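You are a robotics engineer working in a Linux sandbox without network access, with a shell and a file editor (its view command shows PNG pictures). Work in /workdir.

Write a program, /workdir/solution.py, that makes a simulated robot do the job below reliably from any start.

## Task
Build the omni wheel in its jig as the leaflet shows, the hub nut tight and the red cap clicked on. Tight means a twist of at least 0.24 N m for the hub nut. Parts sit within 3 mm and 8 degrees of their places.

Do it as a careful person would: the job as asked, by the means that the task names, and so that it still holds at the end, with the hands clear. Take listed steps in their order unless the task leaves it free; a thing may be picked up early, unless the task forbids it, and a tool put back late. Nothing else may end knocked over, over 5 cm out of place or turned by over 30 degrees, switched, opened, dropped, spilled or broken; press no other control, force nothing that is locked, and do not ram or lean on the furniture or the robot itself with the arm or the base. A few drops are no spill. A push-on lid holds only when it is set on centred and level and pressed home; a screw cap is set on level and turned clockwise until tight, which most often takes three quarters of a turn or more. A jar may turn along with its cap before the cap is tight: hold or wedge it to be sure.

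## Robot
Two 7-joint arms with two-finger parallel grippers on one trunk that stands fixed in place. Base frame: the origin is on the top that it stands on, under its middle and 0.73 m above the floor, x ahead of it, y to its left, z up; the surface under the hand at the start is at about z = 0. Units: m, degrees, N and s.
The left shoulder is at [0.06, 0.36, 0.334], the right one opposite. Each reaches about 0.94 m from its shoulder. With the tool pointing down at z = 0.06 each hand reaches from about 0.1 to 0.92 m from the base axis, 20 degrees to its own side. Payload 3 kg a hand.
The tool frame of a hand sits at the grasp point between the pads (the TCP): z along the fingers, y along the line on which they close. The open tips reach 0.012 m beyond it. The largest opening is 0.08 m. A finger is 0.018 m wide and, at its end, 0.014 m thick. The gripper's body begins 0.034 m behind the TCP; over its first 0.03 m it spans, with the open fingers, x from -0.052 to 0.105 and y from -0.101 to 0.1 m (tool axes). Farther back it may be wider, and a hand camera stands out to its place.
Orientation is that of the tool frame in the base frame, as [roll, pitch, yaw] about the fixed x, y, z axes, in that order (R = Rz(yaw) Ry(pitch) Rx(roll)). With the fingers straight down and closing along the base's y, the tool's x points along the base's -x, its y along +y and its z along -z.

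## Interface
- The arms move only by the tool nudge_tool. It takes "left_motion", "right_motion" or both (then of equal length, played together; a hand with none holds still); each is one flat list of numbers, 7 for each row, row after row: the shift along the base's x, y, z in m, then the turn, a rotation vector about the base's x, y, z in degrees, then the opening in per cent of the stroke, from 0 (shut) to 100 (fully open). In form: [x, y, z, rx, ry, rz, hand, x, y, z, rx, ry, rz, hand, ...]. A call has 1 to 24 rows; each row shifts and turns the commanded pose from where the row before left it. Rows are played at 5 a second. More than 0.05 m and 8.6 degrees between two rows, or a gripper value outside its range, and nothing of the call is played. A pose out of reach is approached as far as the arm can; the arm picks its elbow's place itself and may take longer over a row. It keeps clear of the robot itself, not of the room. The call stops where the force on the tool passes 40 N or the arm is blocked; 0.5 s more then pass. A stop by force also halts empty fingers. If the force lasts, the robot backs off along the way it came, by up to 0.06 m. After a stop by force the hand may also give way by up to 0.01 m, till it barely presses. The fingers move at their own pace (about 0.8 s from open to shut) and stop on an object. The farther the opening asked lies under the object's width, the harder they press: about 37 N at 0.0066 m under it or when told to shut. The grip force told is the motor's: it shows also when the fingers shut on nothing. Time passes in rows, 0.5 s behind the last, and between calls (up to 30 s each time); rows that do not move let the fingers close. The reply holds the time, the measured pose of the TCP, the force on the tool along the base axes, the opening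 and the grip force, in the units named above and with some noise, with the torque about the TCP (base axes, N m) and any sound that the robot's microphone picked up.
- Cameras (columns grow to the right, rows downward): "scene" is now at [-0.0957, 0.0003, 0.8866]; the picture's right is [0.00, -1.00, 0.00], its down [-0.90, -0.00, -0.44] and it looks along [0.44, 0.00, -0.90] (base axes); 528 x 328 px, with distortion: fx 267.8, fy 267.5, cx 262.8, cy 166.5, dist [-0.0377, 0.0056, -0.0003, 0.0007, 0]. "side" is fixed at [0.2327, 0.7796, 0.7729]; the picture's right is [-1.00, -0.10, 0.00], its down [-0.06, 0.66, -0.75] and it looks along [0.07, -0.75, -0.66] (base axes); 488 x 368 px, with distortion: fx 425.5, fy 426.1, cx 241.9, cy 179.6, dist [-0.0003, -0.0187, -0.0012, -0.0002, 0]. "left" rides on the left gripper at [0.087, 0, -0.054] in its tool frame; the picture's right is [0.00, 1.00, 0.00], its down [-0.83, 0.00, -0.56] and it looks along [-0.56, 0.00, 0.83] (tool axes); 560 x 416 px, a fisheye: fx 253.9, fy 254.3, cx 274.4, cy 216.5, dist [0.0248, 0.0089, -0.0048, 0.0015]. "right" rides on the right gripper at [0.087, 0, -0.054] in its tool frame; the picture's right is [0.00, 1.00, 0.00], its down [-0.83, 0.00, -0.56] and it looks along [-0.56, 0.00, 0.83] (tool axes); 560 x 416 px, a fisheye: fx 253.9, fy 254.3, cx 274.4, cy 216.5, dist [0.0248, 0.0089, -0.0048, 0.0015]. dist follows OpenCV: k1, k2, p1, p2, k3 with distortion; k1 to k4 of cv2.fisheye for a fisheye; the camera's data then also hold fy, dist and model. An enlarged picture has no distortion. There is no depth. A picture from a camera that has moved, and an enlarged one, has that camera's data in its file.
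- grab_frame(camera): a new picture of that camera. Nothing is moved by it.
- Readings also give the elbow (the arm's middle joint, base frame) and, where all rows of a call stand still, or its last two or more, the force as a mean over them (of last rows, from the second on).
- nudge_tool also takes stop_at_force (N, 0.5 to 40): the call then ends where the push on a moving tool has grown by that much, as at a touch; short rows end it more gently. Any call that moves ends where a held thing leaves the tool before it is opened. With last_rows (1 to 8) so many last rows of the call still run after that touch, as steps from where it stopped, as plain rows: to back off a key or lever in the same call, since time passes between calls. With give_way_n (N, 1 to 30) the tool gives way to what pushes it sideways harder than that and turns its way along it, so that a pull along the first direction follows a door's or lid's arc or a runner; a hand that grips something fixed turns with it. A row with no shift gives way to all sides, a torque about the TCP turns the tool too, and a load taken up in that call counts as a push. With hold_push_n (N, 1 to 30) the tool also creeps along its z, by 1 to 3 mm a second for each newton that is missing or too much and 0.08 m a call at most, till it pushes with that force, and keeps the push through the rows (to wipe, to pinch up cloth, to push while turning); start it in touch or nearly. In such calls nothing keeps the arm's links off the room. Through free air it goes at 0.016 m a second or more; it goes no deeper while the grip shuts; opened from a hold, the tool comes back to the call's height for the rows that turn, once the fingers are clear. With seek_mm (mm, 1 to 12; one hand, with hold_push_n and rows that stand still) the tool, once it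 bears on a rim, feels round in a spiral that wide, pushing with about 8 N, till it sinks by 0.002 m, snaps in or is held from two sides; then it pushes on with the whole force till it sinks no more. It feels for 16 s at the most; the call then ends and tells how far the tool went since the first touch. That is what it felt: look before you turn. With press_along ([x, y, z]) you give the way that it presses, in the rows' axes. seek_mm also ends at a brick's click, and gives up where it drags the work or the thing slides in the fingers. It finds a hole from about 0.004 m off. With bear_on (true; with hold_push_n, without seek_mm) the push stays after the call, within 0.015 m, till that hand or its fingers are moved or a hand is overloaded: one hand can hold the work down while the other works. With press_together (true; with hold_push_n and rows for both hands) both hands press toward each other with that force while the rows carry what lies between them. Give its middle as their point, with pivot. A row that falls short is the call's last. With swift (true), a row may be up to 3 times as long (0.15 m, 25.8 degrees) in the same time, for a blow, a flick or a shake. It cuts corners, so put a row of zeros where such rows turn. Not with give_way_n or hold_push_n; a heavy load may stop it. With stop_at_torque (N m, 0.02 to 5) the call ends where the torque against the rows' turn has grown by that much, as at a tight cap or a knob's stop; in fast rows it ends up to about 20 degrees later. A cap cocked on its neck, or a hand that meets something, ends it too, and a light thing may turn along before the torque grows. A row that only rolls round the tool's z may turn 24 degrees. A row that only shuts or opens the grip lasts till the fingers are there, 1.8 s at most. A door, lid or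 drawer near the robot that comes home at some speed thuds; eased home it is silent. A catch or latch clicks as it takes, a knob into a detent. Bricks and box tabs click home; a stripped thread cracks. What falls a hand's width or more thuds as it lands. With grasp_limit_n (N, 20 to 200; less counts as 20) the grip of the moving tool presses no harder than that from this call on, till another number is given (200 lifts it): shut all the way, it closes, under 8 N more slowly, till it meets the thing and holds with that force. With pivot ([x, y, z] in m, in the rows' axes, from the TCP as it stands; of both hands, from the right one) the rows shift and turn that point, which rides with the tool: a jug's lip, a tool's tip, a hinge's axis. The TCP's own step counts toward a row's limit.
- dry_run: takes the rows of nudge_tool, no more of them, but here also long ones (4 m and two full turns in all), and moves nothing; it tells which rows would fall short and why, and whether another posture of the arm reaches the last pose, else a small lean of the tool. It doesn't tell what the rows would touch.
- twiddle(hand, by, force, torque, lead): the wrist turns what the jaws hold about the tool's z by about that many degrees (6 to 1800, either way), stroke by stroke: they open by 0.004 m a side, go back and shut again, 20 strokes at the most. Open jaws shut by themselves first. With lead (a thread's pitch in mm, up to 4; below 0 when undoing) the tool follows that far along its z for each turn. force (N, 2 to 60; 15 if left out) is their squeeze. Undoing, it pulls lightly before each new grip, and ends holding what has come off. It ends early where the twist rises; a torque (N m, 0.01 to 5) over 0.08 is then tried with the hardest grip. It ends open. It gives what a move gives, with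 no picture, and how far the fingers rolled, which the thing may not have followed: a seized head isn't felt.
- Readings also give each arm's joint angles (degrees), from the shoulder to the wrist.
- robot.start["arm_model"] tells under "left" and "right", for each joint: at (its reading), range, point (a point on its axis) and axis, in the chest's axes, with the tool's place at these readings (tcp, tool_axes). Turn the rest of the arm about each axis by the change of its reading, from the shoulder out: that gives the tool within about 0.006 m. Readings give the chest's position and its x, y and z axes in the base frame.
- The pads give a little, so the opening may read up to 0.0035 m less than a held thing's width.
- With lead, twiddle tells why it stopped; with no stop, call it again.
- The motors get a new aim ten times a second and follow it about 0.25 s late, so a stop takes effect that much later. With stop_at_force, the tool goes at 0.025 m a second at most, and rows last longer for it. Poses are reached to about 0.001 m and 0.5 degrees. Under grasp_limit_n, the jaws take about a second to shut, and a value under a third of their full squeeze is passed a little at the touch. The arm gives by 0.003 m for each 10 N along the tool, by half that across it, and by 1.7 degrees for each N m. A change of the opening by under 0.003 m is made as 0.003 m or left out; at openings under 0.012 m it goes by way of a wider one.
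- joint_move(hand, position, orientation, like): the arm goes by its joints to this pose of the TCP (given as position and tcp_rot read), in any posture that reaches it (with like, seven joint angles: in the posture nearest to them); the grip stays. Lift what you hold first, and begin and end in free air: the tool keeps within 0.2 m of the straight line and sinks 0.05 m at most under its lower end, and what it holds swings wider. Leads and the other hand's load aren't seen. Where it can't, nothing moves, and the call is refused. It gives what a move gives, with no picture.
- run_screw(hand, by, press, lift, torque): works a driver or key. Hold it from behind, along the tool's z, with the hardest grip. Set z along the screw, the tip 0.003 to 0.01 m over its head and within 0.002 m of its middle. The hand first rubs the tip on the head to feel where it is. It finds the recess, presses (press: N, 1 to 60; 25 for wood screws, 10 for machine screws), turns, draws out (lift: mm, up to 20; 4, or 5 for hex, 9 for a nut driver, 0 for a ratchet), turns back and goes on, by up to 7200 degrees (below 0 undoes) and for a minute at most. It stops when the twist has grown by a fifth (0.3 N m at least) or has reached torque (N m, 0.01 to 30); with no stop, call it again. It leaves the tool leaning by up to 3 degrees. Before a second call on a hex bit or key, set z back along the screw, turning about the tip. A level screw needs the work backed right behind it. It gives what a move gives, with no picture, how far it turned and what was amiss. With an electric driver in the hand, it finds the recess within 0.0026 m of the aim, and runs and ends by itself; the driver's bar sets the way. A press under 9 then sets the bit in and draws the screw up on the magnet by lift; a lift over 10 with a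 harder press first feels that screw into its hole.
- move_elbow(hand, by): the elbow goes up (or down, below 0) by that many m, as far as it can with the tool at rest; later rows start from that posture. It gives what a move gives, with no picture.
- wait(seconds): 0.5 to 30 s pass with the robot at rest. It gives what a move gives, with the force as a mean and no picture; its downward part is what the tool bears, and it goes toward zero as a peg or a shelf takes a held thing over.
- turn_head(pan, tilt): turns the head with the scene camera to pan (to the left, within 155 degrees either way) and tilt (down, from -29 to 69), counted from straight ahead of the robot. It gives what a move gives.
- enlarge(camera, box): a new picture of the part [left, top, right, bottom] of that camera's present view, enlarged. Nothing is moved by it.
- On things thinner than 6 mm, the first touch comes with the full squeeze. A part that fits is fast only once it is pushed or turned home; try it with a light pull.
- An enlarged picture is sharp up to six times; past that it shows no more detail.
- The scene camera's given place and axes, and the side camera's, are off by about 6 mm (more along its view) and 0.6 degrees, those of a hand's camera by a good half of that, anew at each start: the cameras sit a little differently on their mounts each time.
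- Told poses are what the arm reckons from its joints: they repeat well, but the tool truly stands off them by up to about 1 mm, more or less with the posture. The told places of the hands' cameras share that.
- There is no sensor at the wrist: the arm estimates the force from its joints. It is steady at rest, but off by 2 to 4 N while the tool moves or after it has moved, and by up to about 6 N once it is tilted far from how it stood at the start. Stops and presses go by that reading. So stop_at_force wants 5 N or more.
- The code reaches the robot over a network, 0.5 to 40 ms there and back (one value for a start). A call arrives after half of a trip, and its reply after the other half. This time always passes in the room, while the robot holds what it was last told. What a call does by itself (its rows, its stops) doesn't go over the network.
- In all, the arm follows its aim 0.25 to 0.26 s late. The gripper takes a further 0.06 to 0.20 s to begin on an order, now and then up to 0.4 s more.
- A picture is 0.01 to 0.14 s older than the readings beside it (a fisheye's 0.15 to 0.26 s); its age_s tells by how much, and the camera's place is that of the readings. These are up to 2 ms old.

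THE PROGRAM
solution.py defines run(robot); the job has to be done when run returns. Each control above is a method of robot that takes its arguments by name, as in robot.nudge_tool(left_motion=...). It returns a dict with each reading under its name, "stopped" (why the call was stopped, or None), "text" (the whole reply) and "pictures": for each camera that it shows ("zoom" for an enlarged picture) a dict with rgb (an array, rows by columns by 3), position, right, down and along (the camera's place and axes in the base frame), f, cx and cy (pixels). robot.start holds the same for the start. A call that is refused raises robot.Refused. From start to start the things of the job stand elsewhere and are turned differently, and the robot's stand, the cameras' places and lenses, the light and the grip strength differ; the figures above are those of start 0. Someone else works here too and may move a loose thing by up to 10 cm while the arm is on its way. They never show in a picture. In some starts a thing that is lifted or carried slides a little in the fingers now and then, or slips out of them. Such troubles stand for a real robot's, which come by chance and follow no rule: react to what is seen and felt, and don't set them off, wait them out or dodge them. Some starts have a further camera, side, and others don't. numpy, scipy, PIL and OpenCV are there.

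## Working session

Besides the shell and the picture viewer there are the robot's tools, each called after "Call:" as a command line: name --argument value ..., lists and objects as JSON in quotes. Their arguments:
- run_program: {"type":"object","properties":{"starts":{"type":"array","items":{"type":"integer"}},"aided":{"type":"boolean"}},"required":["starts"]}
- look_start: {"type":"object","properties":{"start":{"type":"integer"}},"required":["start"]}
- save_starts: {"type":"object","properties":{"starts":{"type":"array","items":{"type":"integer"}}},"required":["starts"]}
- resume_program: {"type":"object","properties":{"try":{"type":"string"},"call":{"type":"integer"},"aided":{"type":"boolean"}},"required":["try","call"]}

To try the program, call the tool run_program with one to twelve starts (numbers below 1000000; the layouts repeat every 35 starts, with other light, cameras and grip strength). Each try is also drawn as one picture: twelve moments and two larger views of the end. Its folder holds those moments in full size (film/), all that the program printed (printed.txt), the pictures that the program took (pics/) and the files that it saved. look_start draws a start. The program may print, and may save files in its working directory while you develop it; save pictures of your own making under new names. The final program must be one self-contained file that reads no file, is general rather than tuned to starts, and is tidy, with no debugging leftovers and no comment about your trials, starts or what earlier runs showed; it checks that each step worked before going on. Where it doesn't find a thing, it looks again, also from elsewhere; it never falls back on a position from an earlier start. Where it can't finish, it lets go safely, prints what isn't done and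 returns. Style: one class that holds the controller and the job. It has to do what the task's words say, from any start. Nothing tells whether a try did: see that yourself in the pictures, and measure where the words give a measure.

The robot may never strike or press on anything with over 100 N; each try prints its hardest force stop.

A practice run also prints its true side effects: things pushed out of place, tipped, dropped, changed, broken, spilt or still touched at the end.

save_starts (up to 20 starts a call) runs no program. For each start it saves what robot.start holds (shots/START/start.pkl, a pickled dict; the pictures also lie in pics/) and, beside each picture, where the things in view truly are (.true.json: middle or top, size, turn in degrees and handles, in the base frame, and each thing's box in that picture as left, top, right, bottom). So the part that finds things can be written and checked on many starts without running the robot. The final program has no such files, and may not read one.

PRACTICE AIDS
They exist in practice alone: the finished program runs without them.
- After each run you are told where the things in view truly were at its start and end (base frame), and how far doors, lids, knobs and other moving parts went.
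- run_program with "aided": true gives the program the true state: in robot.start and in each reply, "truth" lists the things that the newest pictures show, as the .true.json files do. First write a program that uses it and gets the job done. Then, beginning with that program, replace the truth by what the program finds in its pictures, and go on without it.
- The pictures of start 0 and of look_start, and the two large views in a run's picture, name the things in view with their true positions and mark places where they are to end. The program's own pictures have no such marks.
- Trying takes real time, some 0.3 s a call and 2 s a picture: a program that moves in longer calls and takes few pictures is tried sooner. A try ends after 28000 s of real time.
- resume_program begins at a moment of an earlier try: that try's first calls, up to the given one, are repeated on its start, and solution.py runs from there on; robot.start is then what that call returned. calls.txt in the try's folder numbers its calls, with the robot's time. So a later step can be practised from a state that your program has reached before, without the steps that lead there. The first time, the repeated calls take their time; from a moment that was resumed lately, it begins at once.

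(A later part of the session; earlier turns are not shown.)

```bash
cd /workdir && cat src/a_geom.py src/b_shapes.py src/d_arm.py src/e_parts.py
```

```text
"""Builds the omni wheel of the leaflet in its jig.

Lengths are in metres and angles in degrees, except that shapes are drawn in millimetres.
A pose is a 4 x 4 matrix; a twist is a shift and a rotation vector (in radians) in one array.
"""
import itertools
from types import SimpleNamespace as Record

import cv2
import numpy as np
from scipy.optimize import least_squares
from scipy.sparse.csgraph import dijkstra
from scipy.spatial.transform import Rotation

MM = 0.001
DEG = np.pi / 180


# ------------------------------------------------------------------ poses

def spin(axis, degrees):
    """Rotation matrices about the x (0), y (1) or z (2) axis."""
    angle = np.radians(np.asarray(degrees, float))
    i, j = (axis + 1) % 3, (axis + 2) % 3
    out = np.zeros(angle.shape + (3, 3))
    out[..., axis, axis] = 1
    out[..., i, i] = out[..., j, j] = np.cos(angle)
    out[..., j, i] = np.sin(angle)
    out[..., i, j] = -np.sin(angle)
    return out


def pose(x=0.0, y=0.0, z=0.0, yaw=0.0, pitch=0.0, roll=0.0):
    return frame((x, y, z), spin(2, yaw) @ spin(1, pitch) @ spin(0, roll))


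def frame(origin, axes):
    out = np.eye(4)
    out[:3, :3], out[:3, 3] = axes, origin
    return out


def inverse(T):
    return frame(-T[:3, :3].T @ T[:3, 3], T[:3, :3].T)


def carry(T, points):
    return np.asarray(points) @ T[:3, :3].T + T[:3, 3]


def twisted(T, twist):
    """The pose T after a twist in its own axes."""
    return T @ frame(twist[:3], Rotation.from_rotvec(twist[3:]).as_matrix())


def twist_between(A, B):
    step = inverse(A) @ B
    return np.r_[step[:3, 3], Rotation.from_matrix(step[:3, :3]).as_rotvec()]


def raised(T, height):
    return pose(z=height) @ T


def yaw_of(T):
    return np.degrees(np.arctan2(T[1, 0], T[0, 0]))


def tilt_of(T):
    return np.degrees(np.arccos(np.clip(T[2, 2], -1, 1)))


def apart(A, B):
    """The distance between two poses as seen from above."""
    return np.hypot(*(A[:2, 3] - B[:2, 3]))


def spread(x=0.0, y=0.0, z=0.0, roll=0.0, pitch=0.0, yaw=0.0):
    """A size for each part of a twist, from millimetres and degrees."""
    return np.array([x * MM, y * MM, z * MM, roll * DEG, pitch * DEG, yaw * DEG])


def unit(vectors):
    return vectors / (np.linalg.norm(vectors, axis=-1, keepdims=True) + 1e-12)


# ------------------------------------------------------------------ shapes, in millimetres

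def line(a, b, pitch=2.0):
    """Edge samples: rows of a point and the edge's direction there."""
    a, b = np.array(a, float), np.array(b, float)
    count = max(2, int(np.linalg.norm(b - a) / pitch))
    points = a + (np.arange(count)[:, None] + 1) / (count + 1) * (b - a)
    return np.hstack([points, np.tile(unit(b - a), (count, 1))])


def arc(radius, z, pitch=2.0, first=0, last=360, x=0, y=0):
    count = max(8, int(radius * (last - first) * DEG / pitch))
    angle = np.radians(first + (np.arange(count) + 0.5) / count * (last - first))
    c, s = np.cos(angle), np.sin(angle)
    return np.stack([x + radius * c, y + radius * s, z + 0 * c, -s, c, 0 * c], 1)


def moved(edges, T):
    return np.hstack([carry(T, edges[:, :3] * MM) / MM, edges[:, 3:] @ T[:3, :3].T])


def fourfold(*edges):
    return np.vstack([moved(np.vstack(edges), pose(yaw=90 * k)) for k in range(4)])


def square(half, z, pitch=2.0):
    return fourfold(line((half, -half, z), (half, half, z), pitch))


def contour(heights, radii, eye):
    """The two sides of a round body about z, as the eye sees them."""
    radii = radii + 0 * heights
    slope = np.gradient(radii, heights)
    cosine = (radii + slope * (eye[2] - heights)) / max(np.hypot(eye[0], eye[1]), 1e-6)
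    sides = []
    for sign in (1, -1):
        angle = np.arctan2(eye[1], eye[0]) + sign * np.arccos(np.clip(cosine, -1, 1))
        points = np.stack([radii * np.cos(angle), radii * np.sin(angle), heights], 1)
        sides.append(np.hstack([points, unit(np.gradient(points, axis=0))])[np.abs(cosine) < 1])
    return np.vstack(sides)


def outside(*excess):
    """The signed distance from a body, given by how far a point lies beyond each of its bounds."""
    return np.sqrt(sum(np.maximum(e, 0) ** 2 for e in excess)) + np.minimum(np.max(excess, 0), 0)


def block(P, x, y, low, high):
    return outside(np.abs(P[..., 0]) - x, np.abs(P[..., 1]) - y, np.maximum(low - P[..., 2], P[..., 2] - high))


def drum(P, radius, low, high):
    return outside(np.hypot(P[..., 0], P[..., 1]) - radius, np.maximum(low - P[..., 2], P[..., 2] - high))


def make_shape(edges, solid, rounds=(), period=90, front=None):
    """A rigid body: its sharp edges, its signed distance, its round sides (heights, radii, pose),
    the turn about z after which it looks the same (0 for a round one) and the side to see it from."""
    edges = np.vstack(edges)
    points = edges[:, :3] * MM
    middle = (points.min(0) + points.max(0)) / 2
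    return Record(edges=edges, points=points, rounds=rounds, period=period, front=front, middle=middle,
                  radius=np.linalg.norm(points - middle, axis=1).max(),
                  distance=lambda P: solid(P / MM) * MM)


def joined(members, period):
    """One shape made of shapes at poses."""
    inward = [(shape, inverse(place)) for shape, place in members]
    return make_shape([moved(shape.edges, place) for shape, place in members],
                      lambda P: np.min([shape.distance(carry(T, P * MM)) for shape, T in inward], 0) / MM,
                      [(heights, radii, place @ T) for shape, place in members for heights, radii, T in shape.rounds],
                      period)


def hidden_by(shape, points, eye):
    """Which of the points the body hides from the eye."""
    ray, gone = unit(eye - points), np.full(len(points), 0.8 * MM)
    hidden, going = np.zeros(len(points), bool), np.arange(len(points))
    end = np.minimum(np.linalg.norm(eye - points, axis=1), ((shape.middle - points) * ray).sum(1) + shape.radius)
    while len(going):
        gap = shape.distance(points[going] + gone[going, None] * ray[going])
        hidden[going] = gap < -0.08 * MM
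        gone[going] += np.maximum(gap, 0.03 * shape.radius)
        going = going[~hidden[going] & (gone[going] < end[going])]
    return hidden


def outline(shape, eye, most=None):
    """The points and directions of the body's edges that the eye sees."""
    edges = np.vstack([shape.edges] + [moved(contour(heights, radii, carry(inverse(T), eye) / MM), T)
                                       for heights, radii, T in shape.rounds])
    edges = edges[::len(edges) // most + 1] if most else edges
    edges = edges[~hidden_by(shape, edges[:, :3] * MM, eye)]
    return edges[:, :3] * MM, edges[:, 3:]


def jig_shape():
    screws = fourfold(arc(3.8, 16.2, x=59.7, y=59.7))
    return make_shape([square(70, 15, 4), square(70, 0, 8), square(18.7, 15), screws],
                      lambda P: np.maximum(block(P, 70, 70, 0, 15), -block(P, 18.7, 18.7, 8, 20)))


def hub_shape():
    """A square foot, a square post and a threaded stud."""
    edges = [square(17.65, 9.3), square(18, 1), square(7.7, 79.7, 1), arc(4.15, 92.4, 1),
             fourfold(line((7.8, 7.8, 10), (7.8, 7.8, 79)))]
    return make_shape(
        edges, lambda P: np.min([block(P, 17.6, 17.6, 0, 9.3), block(P, 7.65, 7.65, 0, 79.7), drum(P, 4.15, 0, 92.4)], 0),
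        [(np.arange(82, 91.0), 4.9, pose())])


def plate_shape(hole_turn, is_cover):
    """A disc with four bays and a square hole: a carrier has slots for the axles, a cover has a boss."""
    thick, top = (10.5, 20.5) if is_cover else (15.5, 15.5)
    edges = [moved(square(8.33, top, 1.5), pose(yaw=hole_turn))]
    for z, pitch in ((thick, 2.0), (0.1, 4.0)):
        edges.append(fourfold(line((29.05, -20, z), (29.05, 20, z), pitch), arc(53, z, pitch, 23, 67),
                              *[line((29, y, z), (49, y, z), pitch) for y in (-20, 20)]))
    if is_cover:
        edges += [arc(15.9, top), arc(15.9, thick)]
    else:
        for y in (-1, 1):
            edges.append(fourfold(line((39.2, 25.3 * y, top), (44.8, 25.3 * y, top), 1.5),
                                  *[line((x, 20 * y, top), (x, 25.3 * y, top), 1.5) for x in (39.2, 44.8)]))
    hole_axes = spin(2, hole_turn)

    def solid(P):
        far, near = np.abs(P[..., :2]).max(-1), np.abs(P[..., :2]).min(-1)
        body = np.maximum(drum(P, 53, 0, thick), -outside(29 - far, near - 20))
        body = np.minimum(body, drum(P, 15.9, 0, top))
        return np.maximum(body, -block(P @ hole_axes, 8.4, 8.4, -50, 50))

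    return make_shape(edges, solid)


def roller_shape():
    """A barrel on an axle along y; its origin is its middle."""
    lying = pose(roll=-90)
    along = np.linspace(-18, 18, 25)

    def girth(y):
        return 12 - 3.5 * (y / 19.3) ** 2

    def solid(P):
        r, y = np.hypot(P[..., 0], P[..., 2]), np.abs(P[..., 1])
        return np.minimum(outside(r + 0.1 - girth(np.minimum(y, 19.3)), y - 19.2), outside(r - 2.4, y - 24.1))

    ends = [moved(arc(r, sign * y, 1.5), lying) for r, y in ((8.45, 19.2), (2.5, 24.1)) for sign in (1, -1)]
    axle = [(sign * np.arange(20.5, 24), 2.5, lying) for sign in (1, -1)]
    return make_shape(ends, solid, [(along, girth(along), lying)] + axle, period=180)


def nut_shape():
    """A knurled nut with a knob for the cap."""
    return make_shape([arc(17.4, 13), arc(17.7, 0.2), arc(7, 21, 1.5), arc(8, 20, 1.5)],
                      lambda P: np.minimum(drum(P, 17.4, 0, 13), drum(P, 8, 0, 20)),
                      [(np.arange(1, 13.0, 2), 17.8, pose()), (np.arange(14, 20.0, 1.5), 8.0, pose())], period=0)


def cap_shape():
    return make_shape([arc(12.95, 13.8, 1.5), arc(12.95, 0.1, 1.5)], lambda P: drum(P, 12.95, 0, 13.8),
                      [(np.arange(1, 13.0, 1.5), 13.0, pose())], period=0)


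def rack_shape():
    """The rollers' holder: two pairs of rails along x on a board."""
    rails = [(sign * near, sign * (near + 5)) for near in (13, 58) for sign in (1, -1)]
    edges = [line((-99.5, y, 22), (99.5, y, 22), 5) for rail in rails for y in rail]
    edges += [line((x, a, 22), (x, b, 22), 1.0) for a, b in rails for x in (-99.5, 99.5)]
    edges += [line((x, -58, 3), (x, 58, 3), 2) for x in (-99.5, 99.5)]

    def solid(P):
        folded = np.stack([P[..., 0], np.abs(np.abs(P[..., 1]) - 38) - 22.5, P[..., 2]], -1)
        return np.minimum(block(folded, 99.4, 2.4, 0, 21.9), block(P, 99.4, 65, 0, 2.9))

    return make_shape(edges, solid, period=180)


def leaflet_shape():
    """A board that leans back on its stand and faces -y, with the lines of its print."""
    face = spin(0, 60)

    def on_face(*corners):
        corners = [face @ (x, y, 0) + (0, -96.5, 1) for x, y in corners]
        return [line(a, b, 6) for a, b in zip(corners, corners[1:])]

    edges = on_face((-209, 0), (209, 0), (209, 304), (-209, 304), (-209, 0))
    for x in np.linspace(-200.5, 200.5, 5):
        edges += on_face((x, 10), (x, 274))
    for y in np.linspace(10, 274, 4):
        edges += on_face((-200, y), (200, y))
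    edges += on_face((116, 13), (184, 13), (184, 83), (116, 83), (116, 13))
    edges += on_face((-168, 263), (-106, 242), (-131, 199), (-196, 218), (-168, 263))
    return make_shape(edges, lambda P: np.maximum(block(P, 210, 96.5, 0, 265), (P + (0, 96.5, 0)) @ face[:, 2]),
                      period=360, front=np.array([0, -1, 0]))


def fingers_shape(gap):
    """The two fingers in the tool's frame, as something that blocks the view."""
    half = gap / 2 / MM

    def solid(P):
        y = np.abs(P[..., 1]) - half
        return outside(np.abs(P[..., 0]) - 10, np.maximum(-y, y - 17 + 0.25 * P[..., 2]), np.abs(P[..., 2] + 14) - 26)

    return make_shape([square(half + 25, z, 20) for z in (12, -40)], solid)
# ------------------------------------------------------------------ the arms

MIRROR = {"left": np.array([1, -1, 1.0]), "right": np.ones(3)}
SHOULDER = np.array([0.06, -0.36, 0.334])
UPPER_ARM = np.array([0.0825, 0, 0.316])
FOREARM = np.array([-0.0825, 0, 0.384])
WRIST = np.array([-0.088, 0, 0.207])
LOWEST = np.array([-164, -99, -164, 6, -164, -33, -209.0])
HIGHEST = np.array([164, 99, 164, 174, 164, 179, 119.0])
PARKED = np.array([0, -45, 0, 145, 0, 80, 0.0])
DOWN = pose(pitch=180)

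# Balls that fill each link, as x, y, z and radius from the joint before it.
UPPER_BALLS = np.array([(0, -0.07, 0, 0.06), (0, 0, 0, 0.06), (0, 0.07, 0, 0.06),
                        (0, 0, 0.07, 0.058), (0, 0, 0.14, 0.058), (0, 0, 0.21, 0.058)])
FOREARM_BALLS = np.array([(0, -0.055, 0, 0.058), (0, 0, 0, 0.058), (0, 0.055, 0, 0.058),
                          (-0.0825, 0, 0.08, 0.058), (-0.0825, 0, 0.14, 0.058), (-0.0825, 0, 0.2, 0.06),
                          (-0.0825, 0, 0.27, 0.065), (-0.0825, 0, 0.33, 0.065)])
WRIST_BALLS = np.array([(0, -0.07, 0, 0.05), (0, 0, 0, 0.052), (0, 0.07, 0, 0.05),
                        (-0.088, 0, -0.035, 0.046), (-0.088, 0, 0.02, 0.048), (-0.088, 0, 0.075, 0.048)])
RADII = np.concatenate([UPPER_BALLS, FOREARM_BALLS, WRIST_BALLS])[:, 3]
UPPER, OUTER, FAR = slice(0, 6), slice(6, None), slice(13, None)


def forward(hand, joints):
    """The tool's poses and the centres of the arm's balls for postures."""
    q, mirror = np.moveaxis(np.asarray(joints, float), -1, 0), MIRROR[hand]
    lifted = spin(2, q[0]) @ spin(1, q[1])
    upper = lifted @ spin(2, q[2])
    fore = upper @ spin(1, q[3])
    last = fore @ spin(2, q[4]) @ spin(1, q[5])
    elbow = SHOULDER + upper @ UPPER_ARM
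    wrist = elbow + fore @ FOREARM
    tool = np.zeros(q[0].shape + (4, 4))
    tool[..., :3, :3] = last @ spin(2, q[6]) * mirror * mirror[:, None]
    tool[..., :3, 3], tool[..., 3, 3] = (wrist + last @ WRIST) * mirror, 1
    balls = [origin[..., None, :] + local[:, :3] @ np.swapaxes(axes, -1, -2) for origin, axes, local in
             ((SHOULDER, lifted, UPPER_BALLS), (elbow, fore, FOREARM_BALLS), (wrist, last, WRIST_BALLS))]
    return tool, np.concatenate(balls, -2) * mirror


def solve_arm(hand, tool, q7):
    """The four postures that reach a pose for each angle of the last joint (NaN where there is none)."""
    mirror = MIRROR[hand]
    last = tool[:3, :3] * mirror * mirror[:, None] @ spin(2, -q7)
    reach = tool[:3, 3] * mirror - last @ WRIST - SHOULDER
    a, b = np.linalg.norm(UPPER_ARM), np.linalg.norm(FOREARM)
    bend = np.arctan2(UPPER_ARM[0], UPPER_ARM[2]) - np.arctan2(FOREARM[0], FOREARM[2])
    found = []
    with np.errstate(invalid="ignore"):
        q4 = np.degrees(np.arccos(((reach**2).sum(1) - a * a - b * b) / (2 * a * b)) + bend)
        in_fore, in_last = UPPER_ARM @ spin(1, q4) + FOREARM, np.einsum("nji,nj->ni", last, reach)
        for flip in (1, -1):
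            x = flip * np.sqrt(in_fore[:, 0] ** 2 - in_last[:, 1] ** 2)
            q5 = np.degrees(np.arctan2(-in_last[:, 1] / in_fore[:, 0], x / in_fore[:, 0]))
            q6 = (np.degrees(np.arctan2(x, in_fore[:, 2]) - np.arctan2(in_last[:, 0], in_last[:, 2])) + 90) % 360 - 90
            upper = last @ spin(1, -q6) @ spin(2, -q5) @ spin(1, -q4)
            for lean in (1, -1):
                q1 = np.degrees(np.arctan2(lean * upper[:, 1, 2], lean * upper[:, 0, 2]))
                q2 = lean * np.degrees(np.arccos(upper[:, 2, 2]))
                q3 = np.degrees(np.arctan2(lean * upper[:, 2, 1], -lean * upper[:, 2, 0]))
                found.append(np.stack([q1, q2, q3, q4, q5, q6, q7], 1))
    return np.array(found)


def postures(hand, tool):
    """The postures within the joints' ranges that reach a pose, among them those with the elbow upright."""
    pitch = 3.0
    q7 = np.arange(LOWEST[6], HIGHEST[6], pitch)
    swept = solve_arm(hand, tool, q7)
    aside = np.sin(swept[::2, :, 1] * DEG) * np.sin(swept[::2, :, 2] * DEG)
    flip, k = np.nonzero(aside[:, :-1] * aside[:, 1:] < 0)
    upright = solve_arm(hand, tool, q7[k] + pitch * aside[flip, k] / (aside[flip, k] - aside[flip, k + 1]))
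    found = np.concatenate([swept, upright], 1).reshape(-1, 7)
    return found[((found > LOWEST) & (found < HIGHEST)).all(1)]


def hand_balls():
    """Balls that fill the hand and its camera, in the tool's frame."""
    palm = [(0, y, z, r) for z, r, half in ((-54, 21, 80), (-78, 26, 74)) for y in np.linspace(-half, half, 9)]
    box = [(-40, y, z, 13) for y in (-11, 11) for z in (-55, -72)]
    camera = [(x, y, z, 11) for x, z in ((80, -46), (95, -56), (93, -76), (76, -66)) for y in (-6, 6)]
    strut = [(60, 0, -88, 12), (40, 0, -105, 14)]
    return np.array(palm + box + camera + strut) * MM


def finger_balls(gap):
    finger = ((-3, 7, 5, 7), (3, 7, 5, 7), (0, 8, -5, 9), (0, 12, -16, 11), (0, 15, -27, 12))
    return np.array([(x, side * (gap / 2 / MM + y), z, r) for side in (1, -1) for x, y, z, r in finger]) * MM


def from_segment(points, a, b):
    a, b = np.array(a), np.array(b)
    share = np.clip((points - a) @ (b - a) / ((b - a) @ (b - a)), 0, 1)
    return np.linalg.norm(points - a - share[..., None] * (b - a), axis=-1)


def from_trunk(points):
    """The distance from the robot's fixed parts: the arms' feet and columns, and the mast."""
    x, y, z = points[..., 0], np.abs(points[..., 1]), points[..., 2]
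    return np.min([outside(np.hypot(x - np.clip(x, -0.05, 0.063), y - 0.354) - 0.1, z - 0.15),
                   outside(np.hypot(x - 0.06, y - 0.36) - 0.069, z - 0.334),
                   outside(np.hypot(x, y) - 0.052, z - 0.06),
                   outside(np.abs(x + 0.02) - 0.09, y - 0.03, np.abs(z - 0.1) - 0.025),
                   from_segment(points, (0, 0, 0.1), (-0.1, 0, 0.9)) - 0.022], 0)


def between_balls(centres, radii, other_centres, other_radii):
    gaps = np.linalg.norm(centres[..., :, None, :] - other_centres[..., None, :, :], axis=-1)
    return (gaps - radii[:, None] - other_radii).min((-1, -2))


def awkwardness(joints):
    """How poor postures are: near a joint's end, the elbow swung aside, or the wrist turned over."""
    room = np.minimum(joints - LOWEST, HIGHEST - joints)
    return ((np.maximum(0, 1 - room / [25, 15, 25, 9, 12, 12, 25]) ** 2).sum(-1) * 6
            + (joints[..., 2] / 50) ** 2 + np.abs(joints[..., 4]) / 60 + (joints[..., 0] / 110) ** 4)
# ------------------------------------------------------------------ the parts and how to hold them

HANDS = ("left", "right")
STROKE = 80 * MM
HOVER = 60 * MM
TABLE_LOW, TABLE_HIGH = np.array([-0.06, -0.62]), np.array([0.85, 0.7])
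ROLLERS = [f"roller {k + 1}" for k in range(8)]


def make_grip(tips, width, opening, turn=0, lean=0, out=0):
    """A way to hold a part, with the fingertips at a height on it: the tool's pose in the
    part's frame, and the fingers' gap on the part and round it."""
    height = tips + 12 * np.cos(lean * DEG) + 9 * abs(np.sin(lean * DEG))
    return Record(pose=pose(yaw=turn) @ pose(out * MM, 0, height * MM) @ DOWN @ pose(pitch=lean),
                  width=width * MM, opening=opening * MM, cost=abs(lean) / 20)


def make_thing(name, shape, colour=None, least=0.55, **more):
    """Something on the table; least is the score that it takes to believe a sighting of it."""
    return Record(name=name, shape=shape, colour=colour, least=least, pose=None, slot=None, fixed=False,
                  rest=0.0, misses=[], **more)


def make_part(name, shape, colour, grips, movers, hover, entry, let_go=0.0):
    """A part of the wheel. The grips are those to fit it with; the movers only fetch it from a tight
    corner. Over its seat it is checked at the height hover, may first touch at entry, and is freed at let_go."""
    return make_thing(name, shape, colour, grips=grips, movers=movers,
                      hover=hover * MM, entry=entry * MM, let_go=let_go * MM)


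def make_plate(colour, kind, height):
    """A carrier or a cover whose seat is at this height on the hub. The palm has to stay over the stud."""
    tips, width, opening = (11.5, 32, 52) if kind == "cover" else (9.5, 58, 74)
    return make_part(f"{colour} {kind}", plate_shape(45 * (colour == "yellow"), kind == "cover"), colour,
                     [make_grip(tips, width, opening)],
                     [make_grip(2, 41, 60, turn=45, lean=lean, out=48.8) for lean in (0, -20, 20)],
                     hover=137 - height, entry=80 - height, let_go=max(0.0, 49.5 - tips - height))


def make_things():
    """All the things by name, in the order in which they are best told apart."""
    things = [make_thing("leaflet", leaflet_shape(), least=0.45), make_thing("jig", jig_shape()),
              make_thing("rack", rack_shape(), least=0.5),
              make_plate("blue", "cover", 25.5), make_plate("yellow", "cover", 61.5),
              make_plate("blue", "carrier", 10), make_plate("yellow", "carrier", 46),
              make_part("cap", cap_shape(), "red", [make_grip(3, 26, 46)],
                        [make_grip(2, 26, 44, lean=lean) for lean in (-30, 30)], hover=40, entry=8),
              make_part("hub", hub_shape(), "grey", [make_grip(56, 16, 46, lean=lean) for lean in (0, -20, 20)],
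                        [make_grip(50, 16, 40, lean=lean) for lean in (-50, -35, 35, 50)], hover=35, entry=8),
              make_part("nut", nut_shape(), "grey", [make_grip(2, 35, 56)],
                        [make_grip(2, 35, 52, lean=lean) for lean in (-30, 30)], hover=50, entry=10)]
    for name, (y, x) in zip(ROLLERS, itertools.product((-38, 38), (-78, -26, 26, 78))):
        things.append(make_part(name, roller_shape(), "grey", [make_grip(3.5, 38.6, 48)],
                                [make_grip(-6, 24, 36, turn=90, lean=lean) for lean in (0, -15, -30)],
                                hover=80, entry=12))
        things[-1].slot, things[-1].rest = pose(x * MM, y * MM, 19.8 * MM), 12 * MM
    return {thing.name: thing for thing in things}


def make_steps():
    """The leaflet's steps in order: the parts that may serve, the thing that takes them, and their seat on it."""
    steps = [("hub", ["hub"], "jig", pose(z=8 * MM))]
    for colour, turn, height in (("blue", 0, 10), ("yellow", 45, 46)):
        carrier, cover = colour + " carrier", colour + " cover"
        steps.append((carrier, [carrier], "hub", pose(z=height * MM, yaw=turn)))
        steps += [(f"roller {k + 1} of the {carrier}", ROLLERS, carrier, pose(yaw=90 * k) @ pose(42 * MM, 0, 12.5 * MM))
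                  for k in range(4)]
        steps.append((cover, [cover], "hub", pose(z=(height + 15.5) * MM, yaw=turn)))
    steps += [("nut", ["nut"], "hub", pose(z=82 * MM)), ("cap", ["cap"], "nut", pose(z=13 * MM))]
    return [Record(title=title, parts=parts, base=base, seat=seat) for title, parts, base, seat in steps]


def likenesses(shape, place):
    """The poses in which a shape fills the same room."""
    return [place @ pose(yaw=yaw) for yaw in range(0, 360, shape.period or 30)]


def nearest_likeness(shape, place, other):
    if not shape.period:
        return place @ pose(yaw=yaw_of(inverse(place) @ other))
    return min(likenesses(shape, place), key=lambda T: np.linalg.norm(twist_between(T, other)[3:]))


def is_within(A, B, limits):
    return (np.abs(twist_between(A, B)) <= limits).all()
```

```bash
cd /workdir && sed -n 275,350p src/f_job.py; cat src/c_vision.py
```

```text
            others.append((load.part.shape, tool @ load.pose))
        return others + [(fingers_shape(self.gap(hand)), tool)]

    def measure(self, hand, thing, prior, span, sigma):
        """Fits a thing in a close-up of the place where it should be."""
        shape, round_about = self.shape_of(thing), np.r_[np.ones(5), thing.shape.period > 0]
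        box = box_round(self.view(hand), carry(prior, shape.points), 4 * MM + span[:3].max())
        if box is None:
            raise RuntimeError(f"the {hand} camera does not face the {thing.name}")
        picture = self.enlarge(hand, box)
        seen = fit(picture, shape, prior, span * round_about, sigma * round_about, self.blockers(hand, thing.name))
        seen.picture = picture
        self.log("   see", thing.name, seen.pose, "off", twist_between(prior, seen.pose) / spread(*[1] * 6), "score", seen.score, "cover", seen.cover)  #DBG
        self.sketch(picture, shape, seen.pose, self.blockers(hand, thing.name), thing.name)  #DBG
        import pickle; pickle.dump(dict(name=thing.name, hand=hand, lens=picture.lens, camera=picture.camera, tool=picture.tool, prior=prior, span=span, sigma=sigma, pose=seen.pose, score=seen.score, gap=self.gap(hand), time=self.state["time"], poses={t.name: t.pose for t in self.known()}, slots=[t.name for t in self.things.values() if t.slot is not None], load=self.arms[hand].load and (self.arms[hand].load.part.name, self.arms[hand].load.pose)), open("m%03d.pkl" % self.count, "wb"))  #DBG
        return seen

    def shape_of(self, thing):
        """What is to be seen of a thing: the rack comes with its rollers."""
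        if thing.name != "rack":
            return thing.shape
        rollers = [(part.shape, part.slot) for part in self.things.values() if part.slot is not None]
        return joined([(thing.shape, pose())] + rollers, thing.shape.period)

    def put(self, thing, place):
        """Notes where a thing is; the rollers in the rack go with it."""
        thing.pose = place if thing.pose is None else nearest_likeness(thing.shape, place, thing.pose)
        for part in self.things.values():
            if thing.name == "rack" and part.slot is not None:
                part.pose = thing.pose @ part.slot

    def plan_view(self, camera, view, low, high, tiles, pitch):
        """A plan of the table between two corners, from enlarged tiles of a camera's view."""
        x, y = np.meshgrid(*np.linspace(low, high, 25).T)
        box = box_round(view, np.stack([x.ravel(), y.ravel(), 0 * x.ravel()], 1), 0.01)
        plan = make_plan([self.enlarge(camera, tile) for tile in tiles_of(box, tiles)],
                         low - 0.05, high + (0.25, 0.1), pitch)
        for hand in HANDS:
            column = np.array([(0, -0.36, 0.03), (0.06, -0.36, 0.03), (0.06, -0.36, 0.12), (0.06, -0.36, 0.22)])
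            for centre in np.vstack([column * MIRROR[hand], forward(hand, self.joints(hand))[1]]):
                rule_out(plan, centre + 0.06 * np.vstack([np.eye(3), -np.eye(3)]))
        rule_out(plan, np.array(list(itertools.product((-0.1, 0.06), (-0.03, 0.03), (0, 0.12)))))
        return plan

    def identify(self, plan, wanted, low, high):
        """Looks for things in a plan view, one after the other; tells which of them were not found."""
        for thing in self.known():
            if thing.name not in wanted:
                rule_out(plan, carry(thing.pose, thing.shape.points))
        missing = []
        for thing in (self.things[name] for name in wanted):
            shape = self.shape_of(thing)
            hits = hunt(plan, shape, pose(), low, high, 5)
            self.log("      hits", thing.name, *["%.2f%s(%.0f %.0f %.0f)" % (s.score, colour_at(plan, shape, s.pose)[0], *(s.pose[:2, 3] / MM), yaw_of(s.pose)) for s in hits[:3]])  #DBG
            for seen in hits:
                if (seen.score > thing.least and thing.colour in (None, colour_at(plan, shape, seen.pose))
                        and sum(apart(seen.pose, miss) < 0.02 for miss in thing.misses) < 2):
                    self.put(thing, seen.pose)
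                    rule_out(plan, carry(thing.pose, shape.points))
                    break
            else:
                missing.append(thing.name)
        cv2.imwrite("plan_%d.jpg" % self.state["time"], np.clip(plan.lens["rgb"][:, :, ::-1] * (0.8 + 0.5 * plan.open[..., None]), 0, 255).astype(np.uint8))  #DBG
        return missing

    def survey(self, wanted):
        """Looks over the whole table with the head's camera; tells what was not found."""
        self.park()
        self.act("turn_head", pan=0, tilt=64)
        self.settle()
        data = self.robot.grab_frame(camera="scene")["pictures"]["scene"]
        view = make_view(data, self.scene_error @ told_camera(data))
        plan = self.plan_view("scene", view, TABLE_LOW, TABLE_HIGH, 3, 1.25 * MM)
        return self.identify(plan, wanted, TABLE_LOW, TABLE_HIGH)

    def look_round(self, wanted):
# ------------------------------------------------------------------ pictures

def told_camera(data):
    axes = Rotation.from_matrix(np.stack([data[k] for k in ("right", "down", "along")], 1))
    return frame(data["position"], axes.as_matrix())


def make_view(lens, camera):
    """A camera at a pose; the lens is the data that comes with its pictures."""
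    return Record(lens=lens, camera=camera, size=np.array(lens["rgb"].shape[1::-1]))


def make_picture(lens, camera):
    picture = make_view(lens, camera)
    picture.smooth = cv2.GaussianBlur(lens["rgb"].astype(np.float32), (0, 0), 0.9)
    grain = np.linalg.norm(picture.smooth[::3, 2:] - picture.smooth[::3, :-2], axis=2)
    picture.grain = max(float(np.median(grain[grain > 0])) / 2, 0.3) if grain.any() else 0.3
    return picture


def project(view, points):
    local = carry(inverse(view.camera), points)
    x, y, z = local[..., 0], local[..., 1], local[..., 2]
    model, k = view.lens.get("model"), view.lens.get("dist")
    if model == "fisheye":
        r = np.hypot(x, y) + 1e-12
        t = np.arctan2(r, z)
        scale = t * (1 + t**2 * (k[0] + t**2 * (k[1] + t**2 * (k[2] + t**2 * k[3])))) / r
        x, y, seen = x * scale, y * scale, t < 1.08
    else:
        seen = z > 0.3 * np.hypot(x, y)
        x, y = x / np.where(seen, z, 1), y / np.where(seen, z, 1)
        if model == "radial":
            r2 = x * x + y * y
            scale = 1 + r2 * (k[0] + r2 * (k[1] + r2 * k[4]))
            x, y = (x * scale + 2 * k[2] * x * y + k[3] * (r2 + 2 * x * x),
                    y * scale + 2 * k[3] * x * y + k[2] * (r2 + 2 * y * y))
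    f = view.lens["f"]
    pixels = np.stack([f * x + view.lens["cx"], view.lens.get("fy", f) * y + view.lens["cy"]], -1)
    return np.where(seen[..., None], pixels, -1e4)


def shows(view, pixels, border=3):
    return ((pixels > border) & (pixels < view.size - 1 - border)).all(-1)


def sample(picture, pixels):
    """The colours at a two-dimensional array of pixels."""
    return cv2.remap(picture.smooth, pixels.astype(np.float32), None, cv2.INTER_CUBIC,
                     borderMode=cv2.BORDER_REPLICATE)


def edges_in(picture, shape, place, others=()):
    """The shape's visible edges in the picture: their pixels and normals, how they move with a
    twist of the shape, and the share of them that the other things leave to be seen."""
    eye = picture.camera[:3, 3]
    local, along = outline(shape, carry(inverse(place), eye))
    points = carry(place, local)
    pixels = project(picture, points)
    keep = shows(picture, pixels)
    for other, its_place in others:
        keep &= ~hidden_by(other, carry(inverse(its_place), points), carry(inverse(its_place), eye))
    local, along, points, pixels = local[keep], along[keep], points[keep], pixels[keep]
    flow = np.stack([project(picture, points + 1e-5 * axis) - pixels for axis in place[:3, :3].T], -1) / 1e-5
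    tangent = unit(np.einsum("nij,nj->ni", flow, along))
    normal = np.stack([-tangent[:, 1], tangent[:, 0]], 1)
    shift = np.einsum("ni,nij->nj", normal, flow)
    return pixels, normal, np.hstack([shift, np.cross(local, shift)]), keep.sum() / max(len(keep), 1)


def colour_steps(picture, pixels, normal, reach):
    """The colour steps along each normal: offsets, and strengths from 0 (no step) to 1."""
    offsets = np.arange(-reach - 1.5, reach + 1.6, 0.5)
    tangent = np.stack([normal[:, 1], -normal[:, 0]], 1)
    across = pixels[:, None] + offsets[:, None] * normal[:, None]
    profile = sum(sample(picture, across + k * tangent[:, None]) for k in (-3, -1.5, 0, 1.5, 3)) / 5
    slope = np.linalg.norm(profile[:, 2:] - profile[:, :-2], axis=-1)
    before, here, after = slope[:, :-2], slope[:, 1:-1], slope[:, 2:]
    peak = (here > before) & (here >= after) & shows(picture, across[:, 2:-2])
    fine = np.where(peak, 0.25 * (after - before) / np.maximum(2 * here - before - after, 1e-6), 0)
    return offsets[2:-2] + fine, peak * here**2 / (here**2 + (3 * picture.grain) ** 2)


def search(picture, shape, place, span, others):
    """The best pose on a grid of twists within the span, from coarse to fine."""
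    pixels, normal, jacobian, _ = edges_in(picture, shape, place, others)
    free = np.flatnonzero(span)
    if len(pixels) < 10 or not len(free):
        return place
    sway = np.sqrt((jacobian[:, free] ** 2).mean(0)) * span[free]
    pitch = max(1.0, (np.prod(2 * np.maximum(sway, 1)) / 12000) ** (1 / len(free)))
    counts = np.ceil(sway / pitch).astype(int)
    grid = np.stack(np.meshgrid(*[np.linspace(-s, s, 2 * n + 1) for s, n in zip(span[free], counts)]), -1)
    grid = grid.reshape(-1, len(free))
    moves = (grid @ jacobian[:, free].T).astype(np.float32)
    _, strength = colour_steps(picture, pixels, normal, np.ceil(np.abs(moves).max()) + 1)
    width = 2 * max(0.8, 0.7 * pitch)
    table = strength.copy()
    for k in range(1, min(int(3 * width) + 1, table.shape[1])):
        fade = np.exp(-0.5 * (k / width) ** 2)
        table[:, k:] = np.maximum(table[:, k:], fade * strength[:, :-k])
        table[:, :-k] = np.maximum(table[:, :-k], fade * strength[:, k:])
    columns = np.rint(2 * moves).astype(int) + table.shape[1] // 2
    twist = np.zeros(6)
    twist[free] = grid[table[np.arange(len(pixels)), columns].sum(1).argmax()]
    place = twisted(place, twist)
    return search(picture, shape, place, span * 0.4, others) if pitch > 2 else place


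def fit(picture, shape, prior, span, sigma=None, others=()):
    """Searches the span round the prior pose, then refines by robust least squares; sigma tells
    how far the pose may leave the prior. The score is the share of the visible edges that the
    picture bears out."""
    place = search(picture, shape, prior, span, others)
    firmness = 1 / np.maximum(span if sigma is None else sigma, 1e-6) ** 2
    for widths in ((2.5, 2.0, 1.5), (1.3, 1.0, 0.8, 0.8)):
        pixels, normal, jacobian, cover = edges_in(picture, shape, place, others)
        if len(pixels) < 10:
            return Record(pose=prior, information=np.zeros((6, 6)), score=0.0, cover=0.0)
        offsets, strength = colour_steps(picture, pixels, normal, 3 * np.ceil(widths[0]))
        twist, rows = np.zeros(6), np.arange(len(pixels))
        for width in widths:
            weight = strength * np.exp(-0.5 * ((offsets - (jacobian @ twist)[:, None]) / width) ** 2)
            best = weight.argmax(1)
            weighted = jacobian.T * weight[rows, best] / 4
            information = weighted @ jacobian
            twist = np.linalg.solve(information + np.diag(firmness),
                                    weighted @ offsets[rows, best] + firmness * twist_between(place, prior))
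        place = twisted(place, twist)
    return Record(pose=place, information=information, score=weight[rows, best].mean(), cover=cover)


def colour_at(picture, shape, place):
    """The name of the colour that the picture shows within the shape."""
    inner = shape.middle + (shape.points - shape.middle) * (0.7, 0.7, 1)
    red, green, blue = np.log(np.median(sample(picture, project(picture, carry(place, inner))[None])[0], 0).clip(0) + 4)
    hues = {"grey": (0, 0.05), "blue": (-0.45, 0.5), "yellow": (0.1, -0.6), "red": (0.9, 0)}
    return min(hues, key=lambda name: np.hypot(hues[name][0] - red + green, hues[name][1] - blue + green))


def make_plan(pictures, low, high, pitch):
    """One picture of the table between two corners, as if taken straight down from the same place.
    Its maps tell for eight directions how clearly an edge runs that way."""
    eye = pictures[0].camera[:3, 3]
    x, y = np.meshgrid(np.arange(low[0], high[0], pitch), np.arange(high[1], low[1], -pitch))
    ground = np.stack([x, y, 0 * x], -1)
    total, weights = np.zeros(ground.shape, np.float32), np.zeros(x.shape, np.float32)
    for picture in pictures:
        pixels = project(picture, ground).astype(np.float32)
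        weight = np.clip(np.minimum(pixels, picture.size - 1 - pixels).min(-1), 0, 20).astype(np.float32)
        total += weight[..., None] * cv2.remap(picture.lens["rgb"], pixels, None, cv2.INTER_LINEAR)
        weights += weight
    lens = {"rgb": total / np.maximum(weights, 1e-6)[..., None], "f": eye[2] / pitch,
            "cx": (eye[0] - low[0]) / pitch, "cy": (high[1] - eye[1]) / pitch}
    plan = make_picture(lens, frame(eye, spin(0, 180)))
    plan.grain = float(np.median([picture.grain for picture in pictures]))
    plan.open = cv2.erode((weights > 0).astype(np.uint8), np.ones((9, 9), np.uint8))
    gx, gy = (cv2.Sobel(plan.smooth, cv2.CV_32F, *order, scale=0.125) for order in ((1, 0), (0, 1)))
    xx, yy, xy = (cv2.GaussianBlur((a * b).sum(2), (0, 0), 1.0) for a, b in ((gx, gx), (gy, gy), (gx, gy)))
    scale = plan.open / (xx + yy + (2 * plan.grain) ** 2)
    plan.maps = [(255 * np.clip(((yy - xx) * np.cos(a) + 2 * xy * np.sin(a)) * scale, 0, 1) ** 2).astype(np.uint8)
                 for a in np.arange(8) * np.pi / 4]
    return plan


def rule_out(plan, points):
    """Marks what the hull of these points hides as no place to look for things."""
    points = points[points[:, 2] < 0.85 * plan.camera[2, 3]]
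    pixels = project(plan, points)
    pixels = pixels[pixels[:, 0] > -1e4]
    if len(pixels) > 2:
        cv2.fillConvexPoly(plan.open, cv2.convexHull(pixels.astype(np.int32)), 0)


def hunt(plan, shape, rest, low, high, count):
    """The likeliest poses of a shape in a plan view, between two corners; rest is its pose
    before it is turned about z and shifted."""
    eye, pitch = plan.camera[:3, 3], plan.camera[2, 3] / plan.lens["f"]
    slack = np.clip(shape.radius / 20, 1.6 * pitch, 8 * MM)
    brush = cv2.getStructuringElement(cv2.MORPH_ELLIPSE, (2 * int(round(slack / pitch)) + 1,) * 2)
    maps = [cv2.dilate(m, brush).astype(np.int16) for m in plan.maps]
    maps = [maps[k] - maps[k - 4] // 2 for k in range(8)]
    sweep = np.linalg.norm((shape.points @ rest[:3, :3].T)[:, :2], axis=1).max()
    period = shape.period if abs(rest[2, 2]) > 0.99 else 360
    yaws = np.linspace(0, period, int(period * DEG * sweep / (2 * slack)) + 1, endpoint=False)
    xs, ys = (np.arange(a, b, 1.5 * slack) for a, b in zip(low, high))
    fewest = 0.4 * min(160, len(shape.edges))
    scores = np.zeros((len(yaws), len(ys), len(xs)), np.float32)
    blocks = [np.array_split(np.arange(len(v)), int(np.ptp(v) / (0.35 * eye[2])) + 1) for v in (ys, xs)]
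    for (k, yaw), rows, columns in itertools.product(enumerate(yaws), *blocks):
        turned, middle = pose(yaw=yaw) @ rest, np.array([xs[columns].mean(), ys[rows].mean(), 0])
        own_eye = carry(inverse(turned), eye - middle)
        if shape.front is not None and shape.front @ unit(own_eye) < 0.05:
            continue
        points, along = outline(shape, own_eye, 160)
        points, along = carry(turned, points), along @ turned[:3, :3].T
        run = project(plan, middle + points + MM * along) - project(plan, middle + points)
        ways = np.rint(np.arctan2(-run[:, 1], run[:, 0]) * 8 / np.pi).astype(int) % 8
        zoom = plan.lens["f"] / np.maximum(eye[2] - points[:, 2:], 0.05)
        u = np.rint(plan.lens["cx"] + zoom * (xs[columns] + points[:, :1] - eye[0])).astype(int)
        v = np.rint(plan.lens["cy"] - zoom * (ys[rows] + points[:, 1:2] - eye[1])).astype(int)
        u, v = np.clip(u, 0, plan.size[0] - 1), np.clip(v, 0, plan.size[1] - 1)
        total = sum(maps[way][np.ix_(b, a)].astype(np.float32) for way, a, b in zip(ways, u, v))
        scores[k, rows[0]:rows[-1] + 1, columns[0]:columns[-1] + 1] = total / max(len(ways), fewest) / 255
    spots = project(plan, np.stack(np.broadcast_arrays(xs, ys[:, None], rest[2, 3] + shape.middle[2]), -1))
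    best = scores.max(0) * cv2.remap(plan.open, spots.astype(np.float32), None, cv2.INTER_NEAREST)
    span, found = np.array([2 * slack, 2 * slack, 0, 0, 0, 2 * slack / sweep * (period > 0)]), []
    while len(found) < count and best.max() > 0.1:
        row, column = np.unravel_index(best.argmax(), best.shape)
        place = pose(xs[column], ys[row], 0, yaws[scores[:, row, column].argmax()])
        seen = fit(plan, joined([(shape, rest)], period), place, span)
        found.append(Record(pose=seen.pose @ rest, score=(seen.score * seen.cover + best[row, column]) / 2))
        best[np.hypot(xs - xs[column], ys[:, None] - ys[row]) < min(shape.radius, 0.03)] = 0
    return sorted(found, key=lambda seen: -seen.score)


def box_round(view, points, margin):
    """The part of a camera's view that shows these points with a margin, or None."""
    corners = np.array(list(itertools.product((-margin, margin), repeat=3)))
    pixels = project(view, (points[:, None] + corners).reshape(-1, 3))
    pixels = pixels[pixels[:, 0] > -1e4]
    if not len(pixels):
        return None
    low, high = np.clip(pixels.min(0), 0, view.size), np.clip(pixels.max(0), 0, view.size)
    return np.r_[low, high].astype(int) if (high - low).min() > 12 else None


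def tiles_of(box, count):
    """Overlapping boxes that cover a box, count of them along each side."""
    size = (box[2:] - box[:2]) / count
    for corner in itertools.product(range(count), repeat=2):
        low = box[:2] + size * corner
        yield np.r_[np.maximum(low - 0.06 * size, box[:2]), np.minimum(low + 1.06 * size, box[2:])].astype(int)


def solve_mount(sightings, guess):
    """How a hand's camera is twisted on its mount and where the jig lies on the table, from
    sightings of the jig: the camera's told pose, the jig's pose in it, and the information."""
    weights = [np.linalg.cholesky(np.linalg.inv(np.linalg.inv(information + np.eye(6))
                                                + np.diag(spread(0.2, 0.2, 0.2, 0.05, 0.05, 0.05) ** 2))).T
               for _, _, information in sightings]

    def errors(p):
        jig = pose(p[6], p[7], 0, p[8])
        return np.concatenate([p[:6] / spread(4, 4, 4, 0.4, 0.4, 0.4)] + [
            weight @ twist_between(twisted(camera, p[:6]) @ seen, jig)
            for weight, (camera, seen, _) in zip(weights, sightings)])

    p = least_squares(errors, np.r_[np.zeros(6), guess[:2, 3], yaw_of(guess)], x_scale="jac", loss="soft_l1").x
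    print("   chi", np.abs(errors(p)[6:]).reshape(-1, 6).max(1).round(1), file=open("log.txt", "a"))  #DBG
    return p[:6], pose(p[6], p[7], 0, p[8])
```

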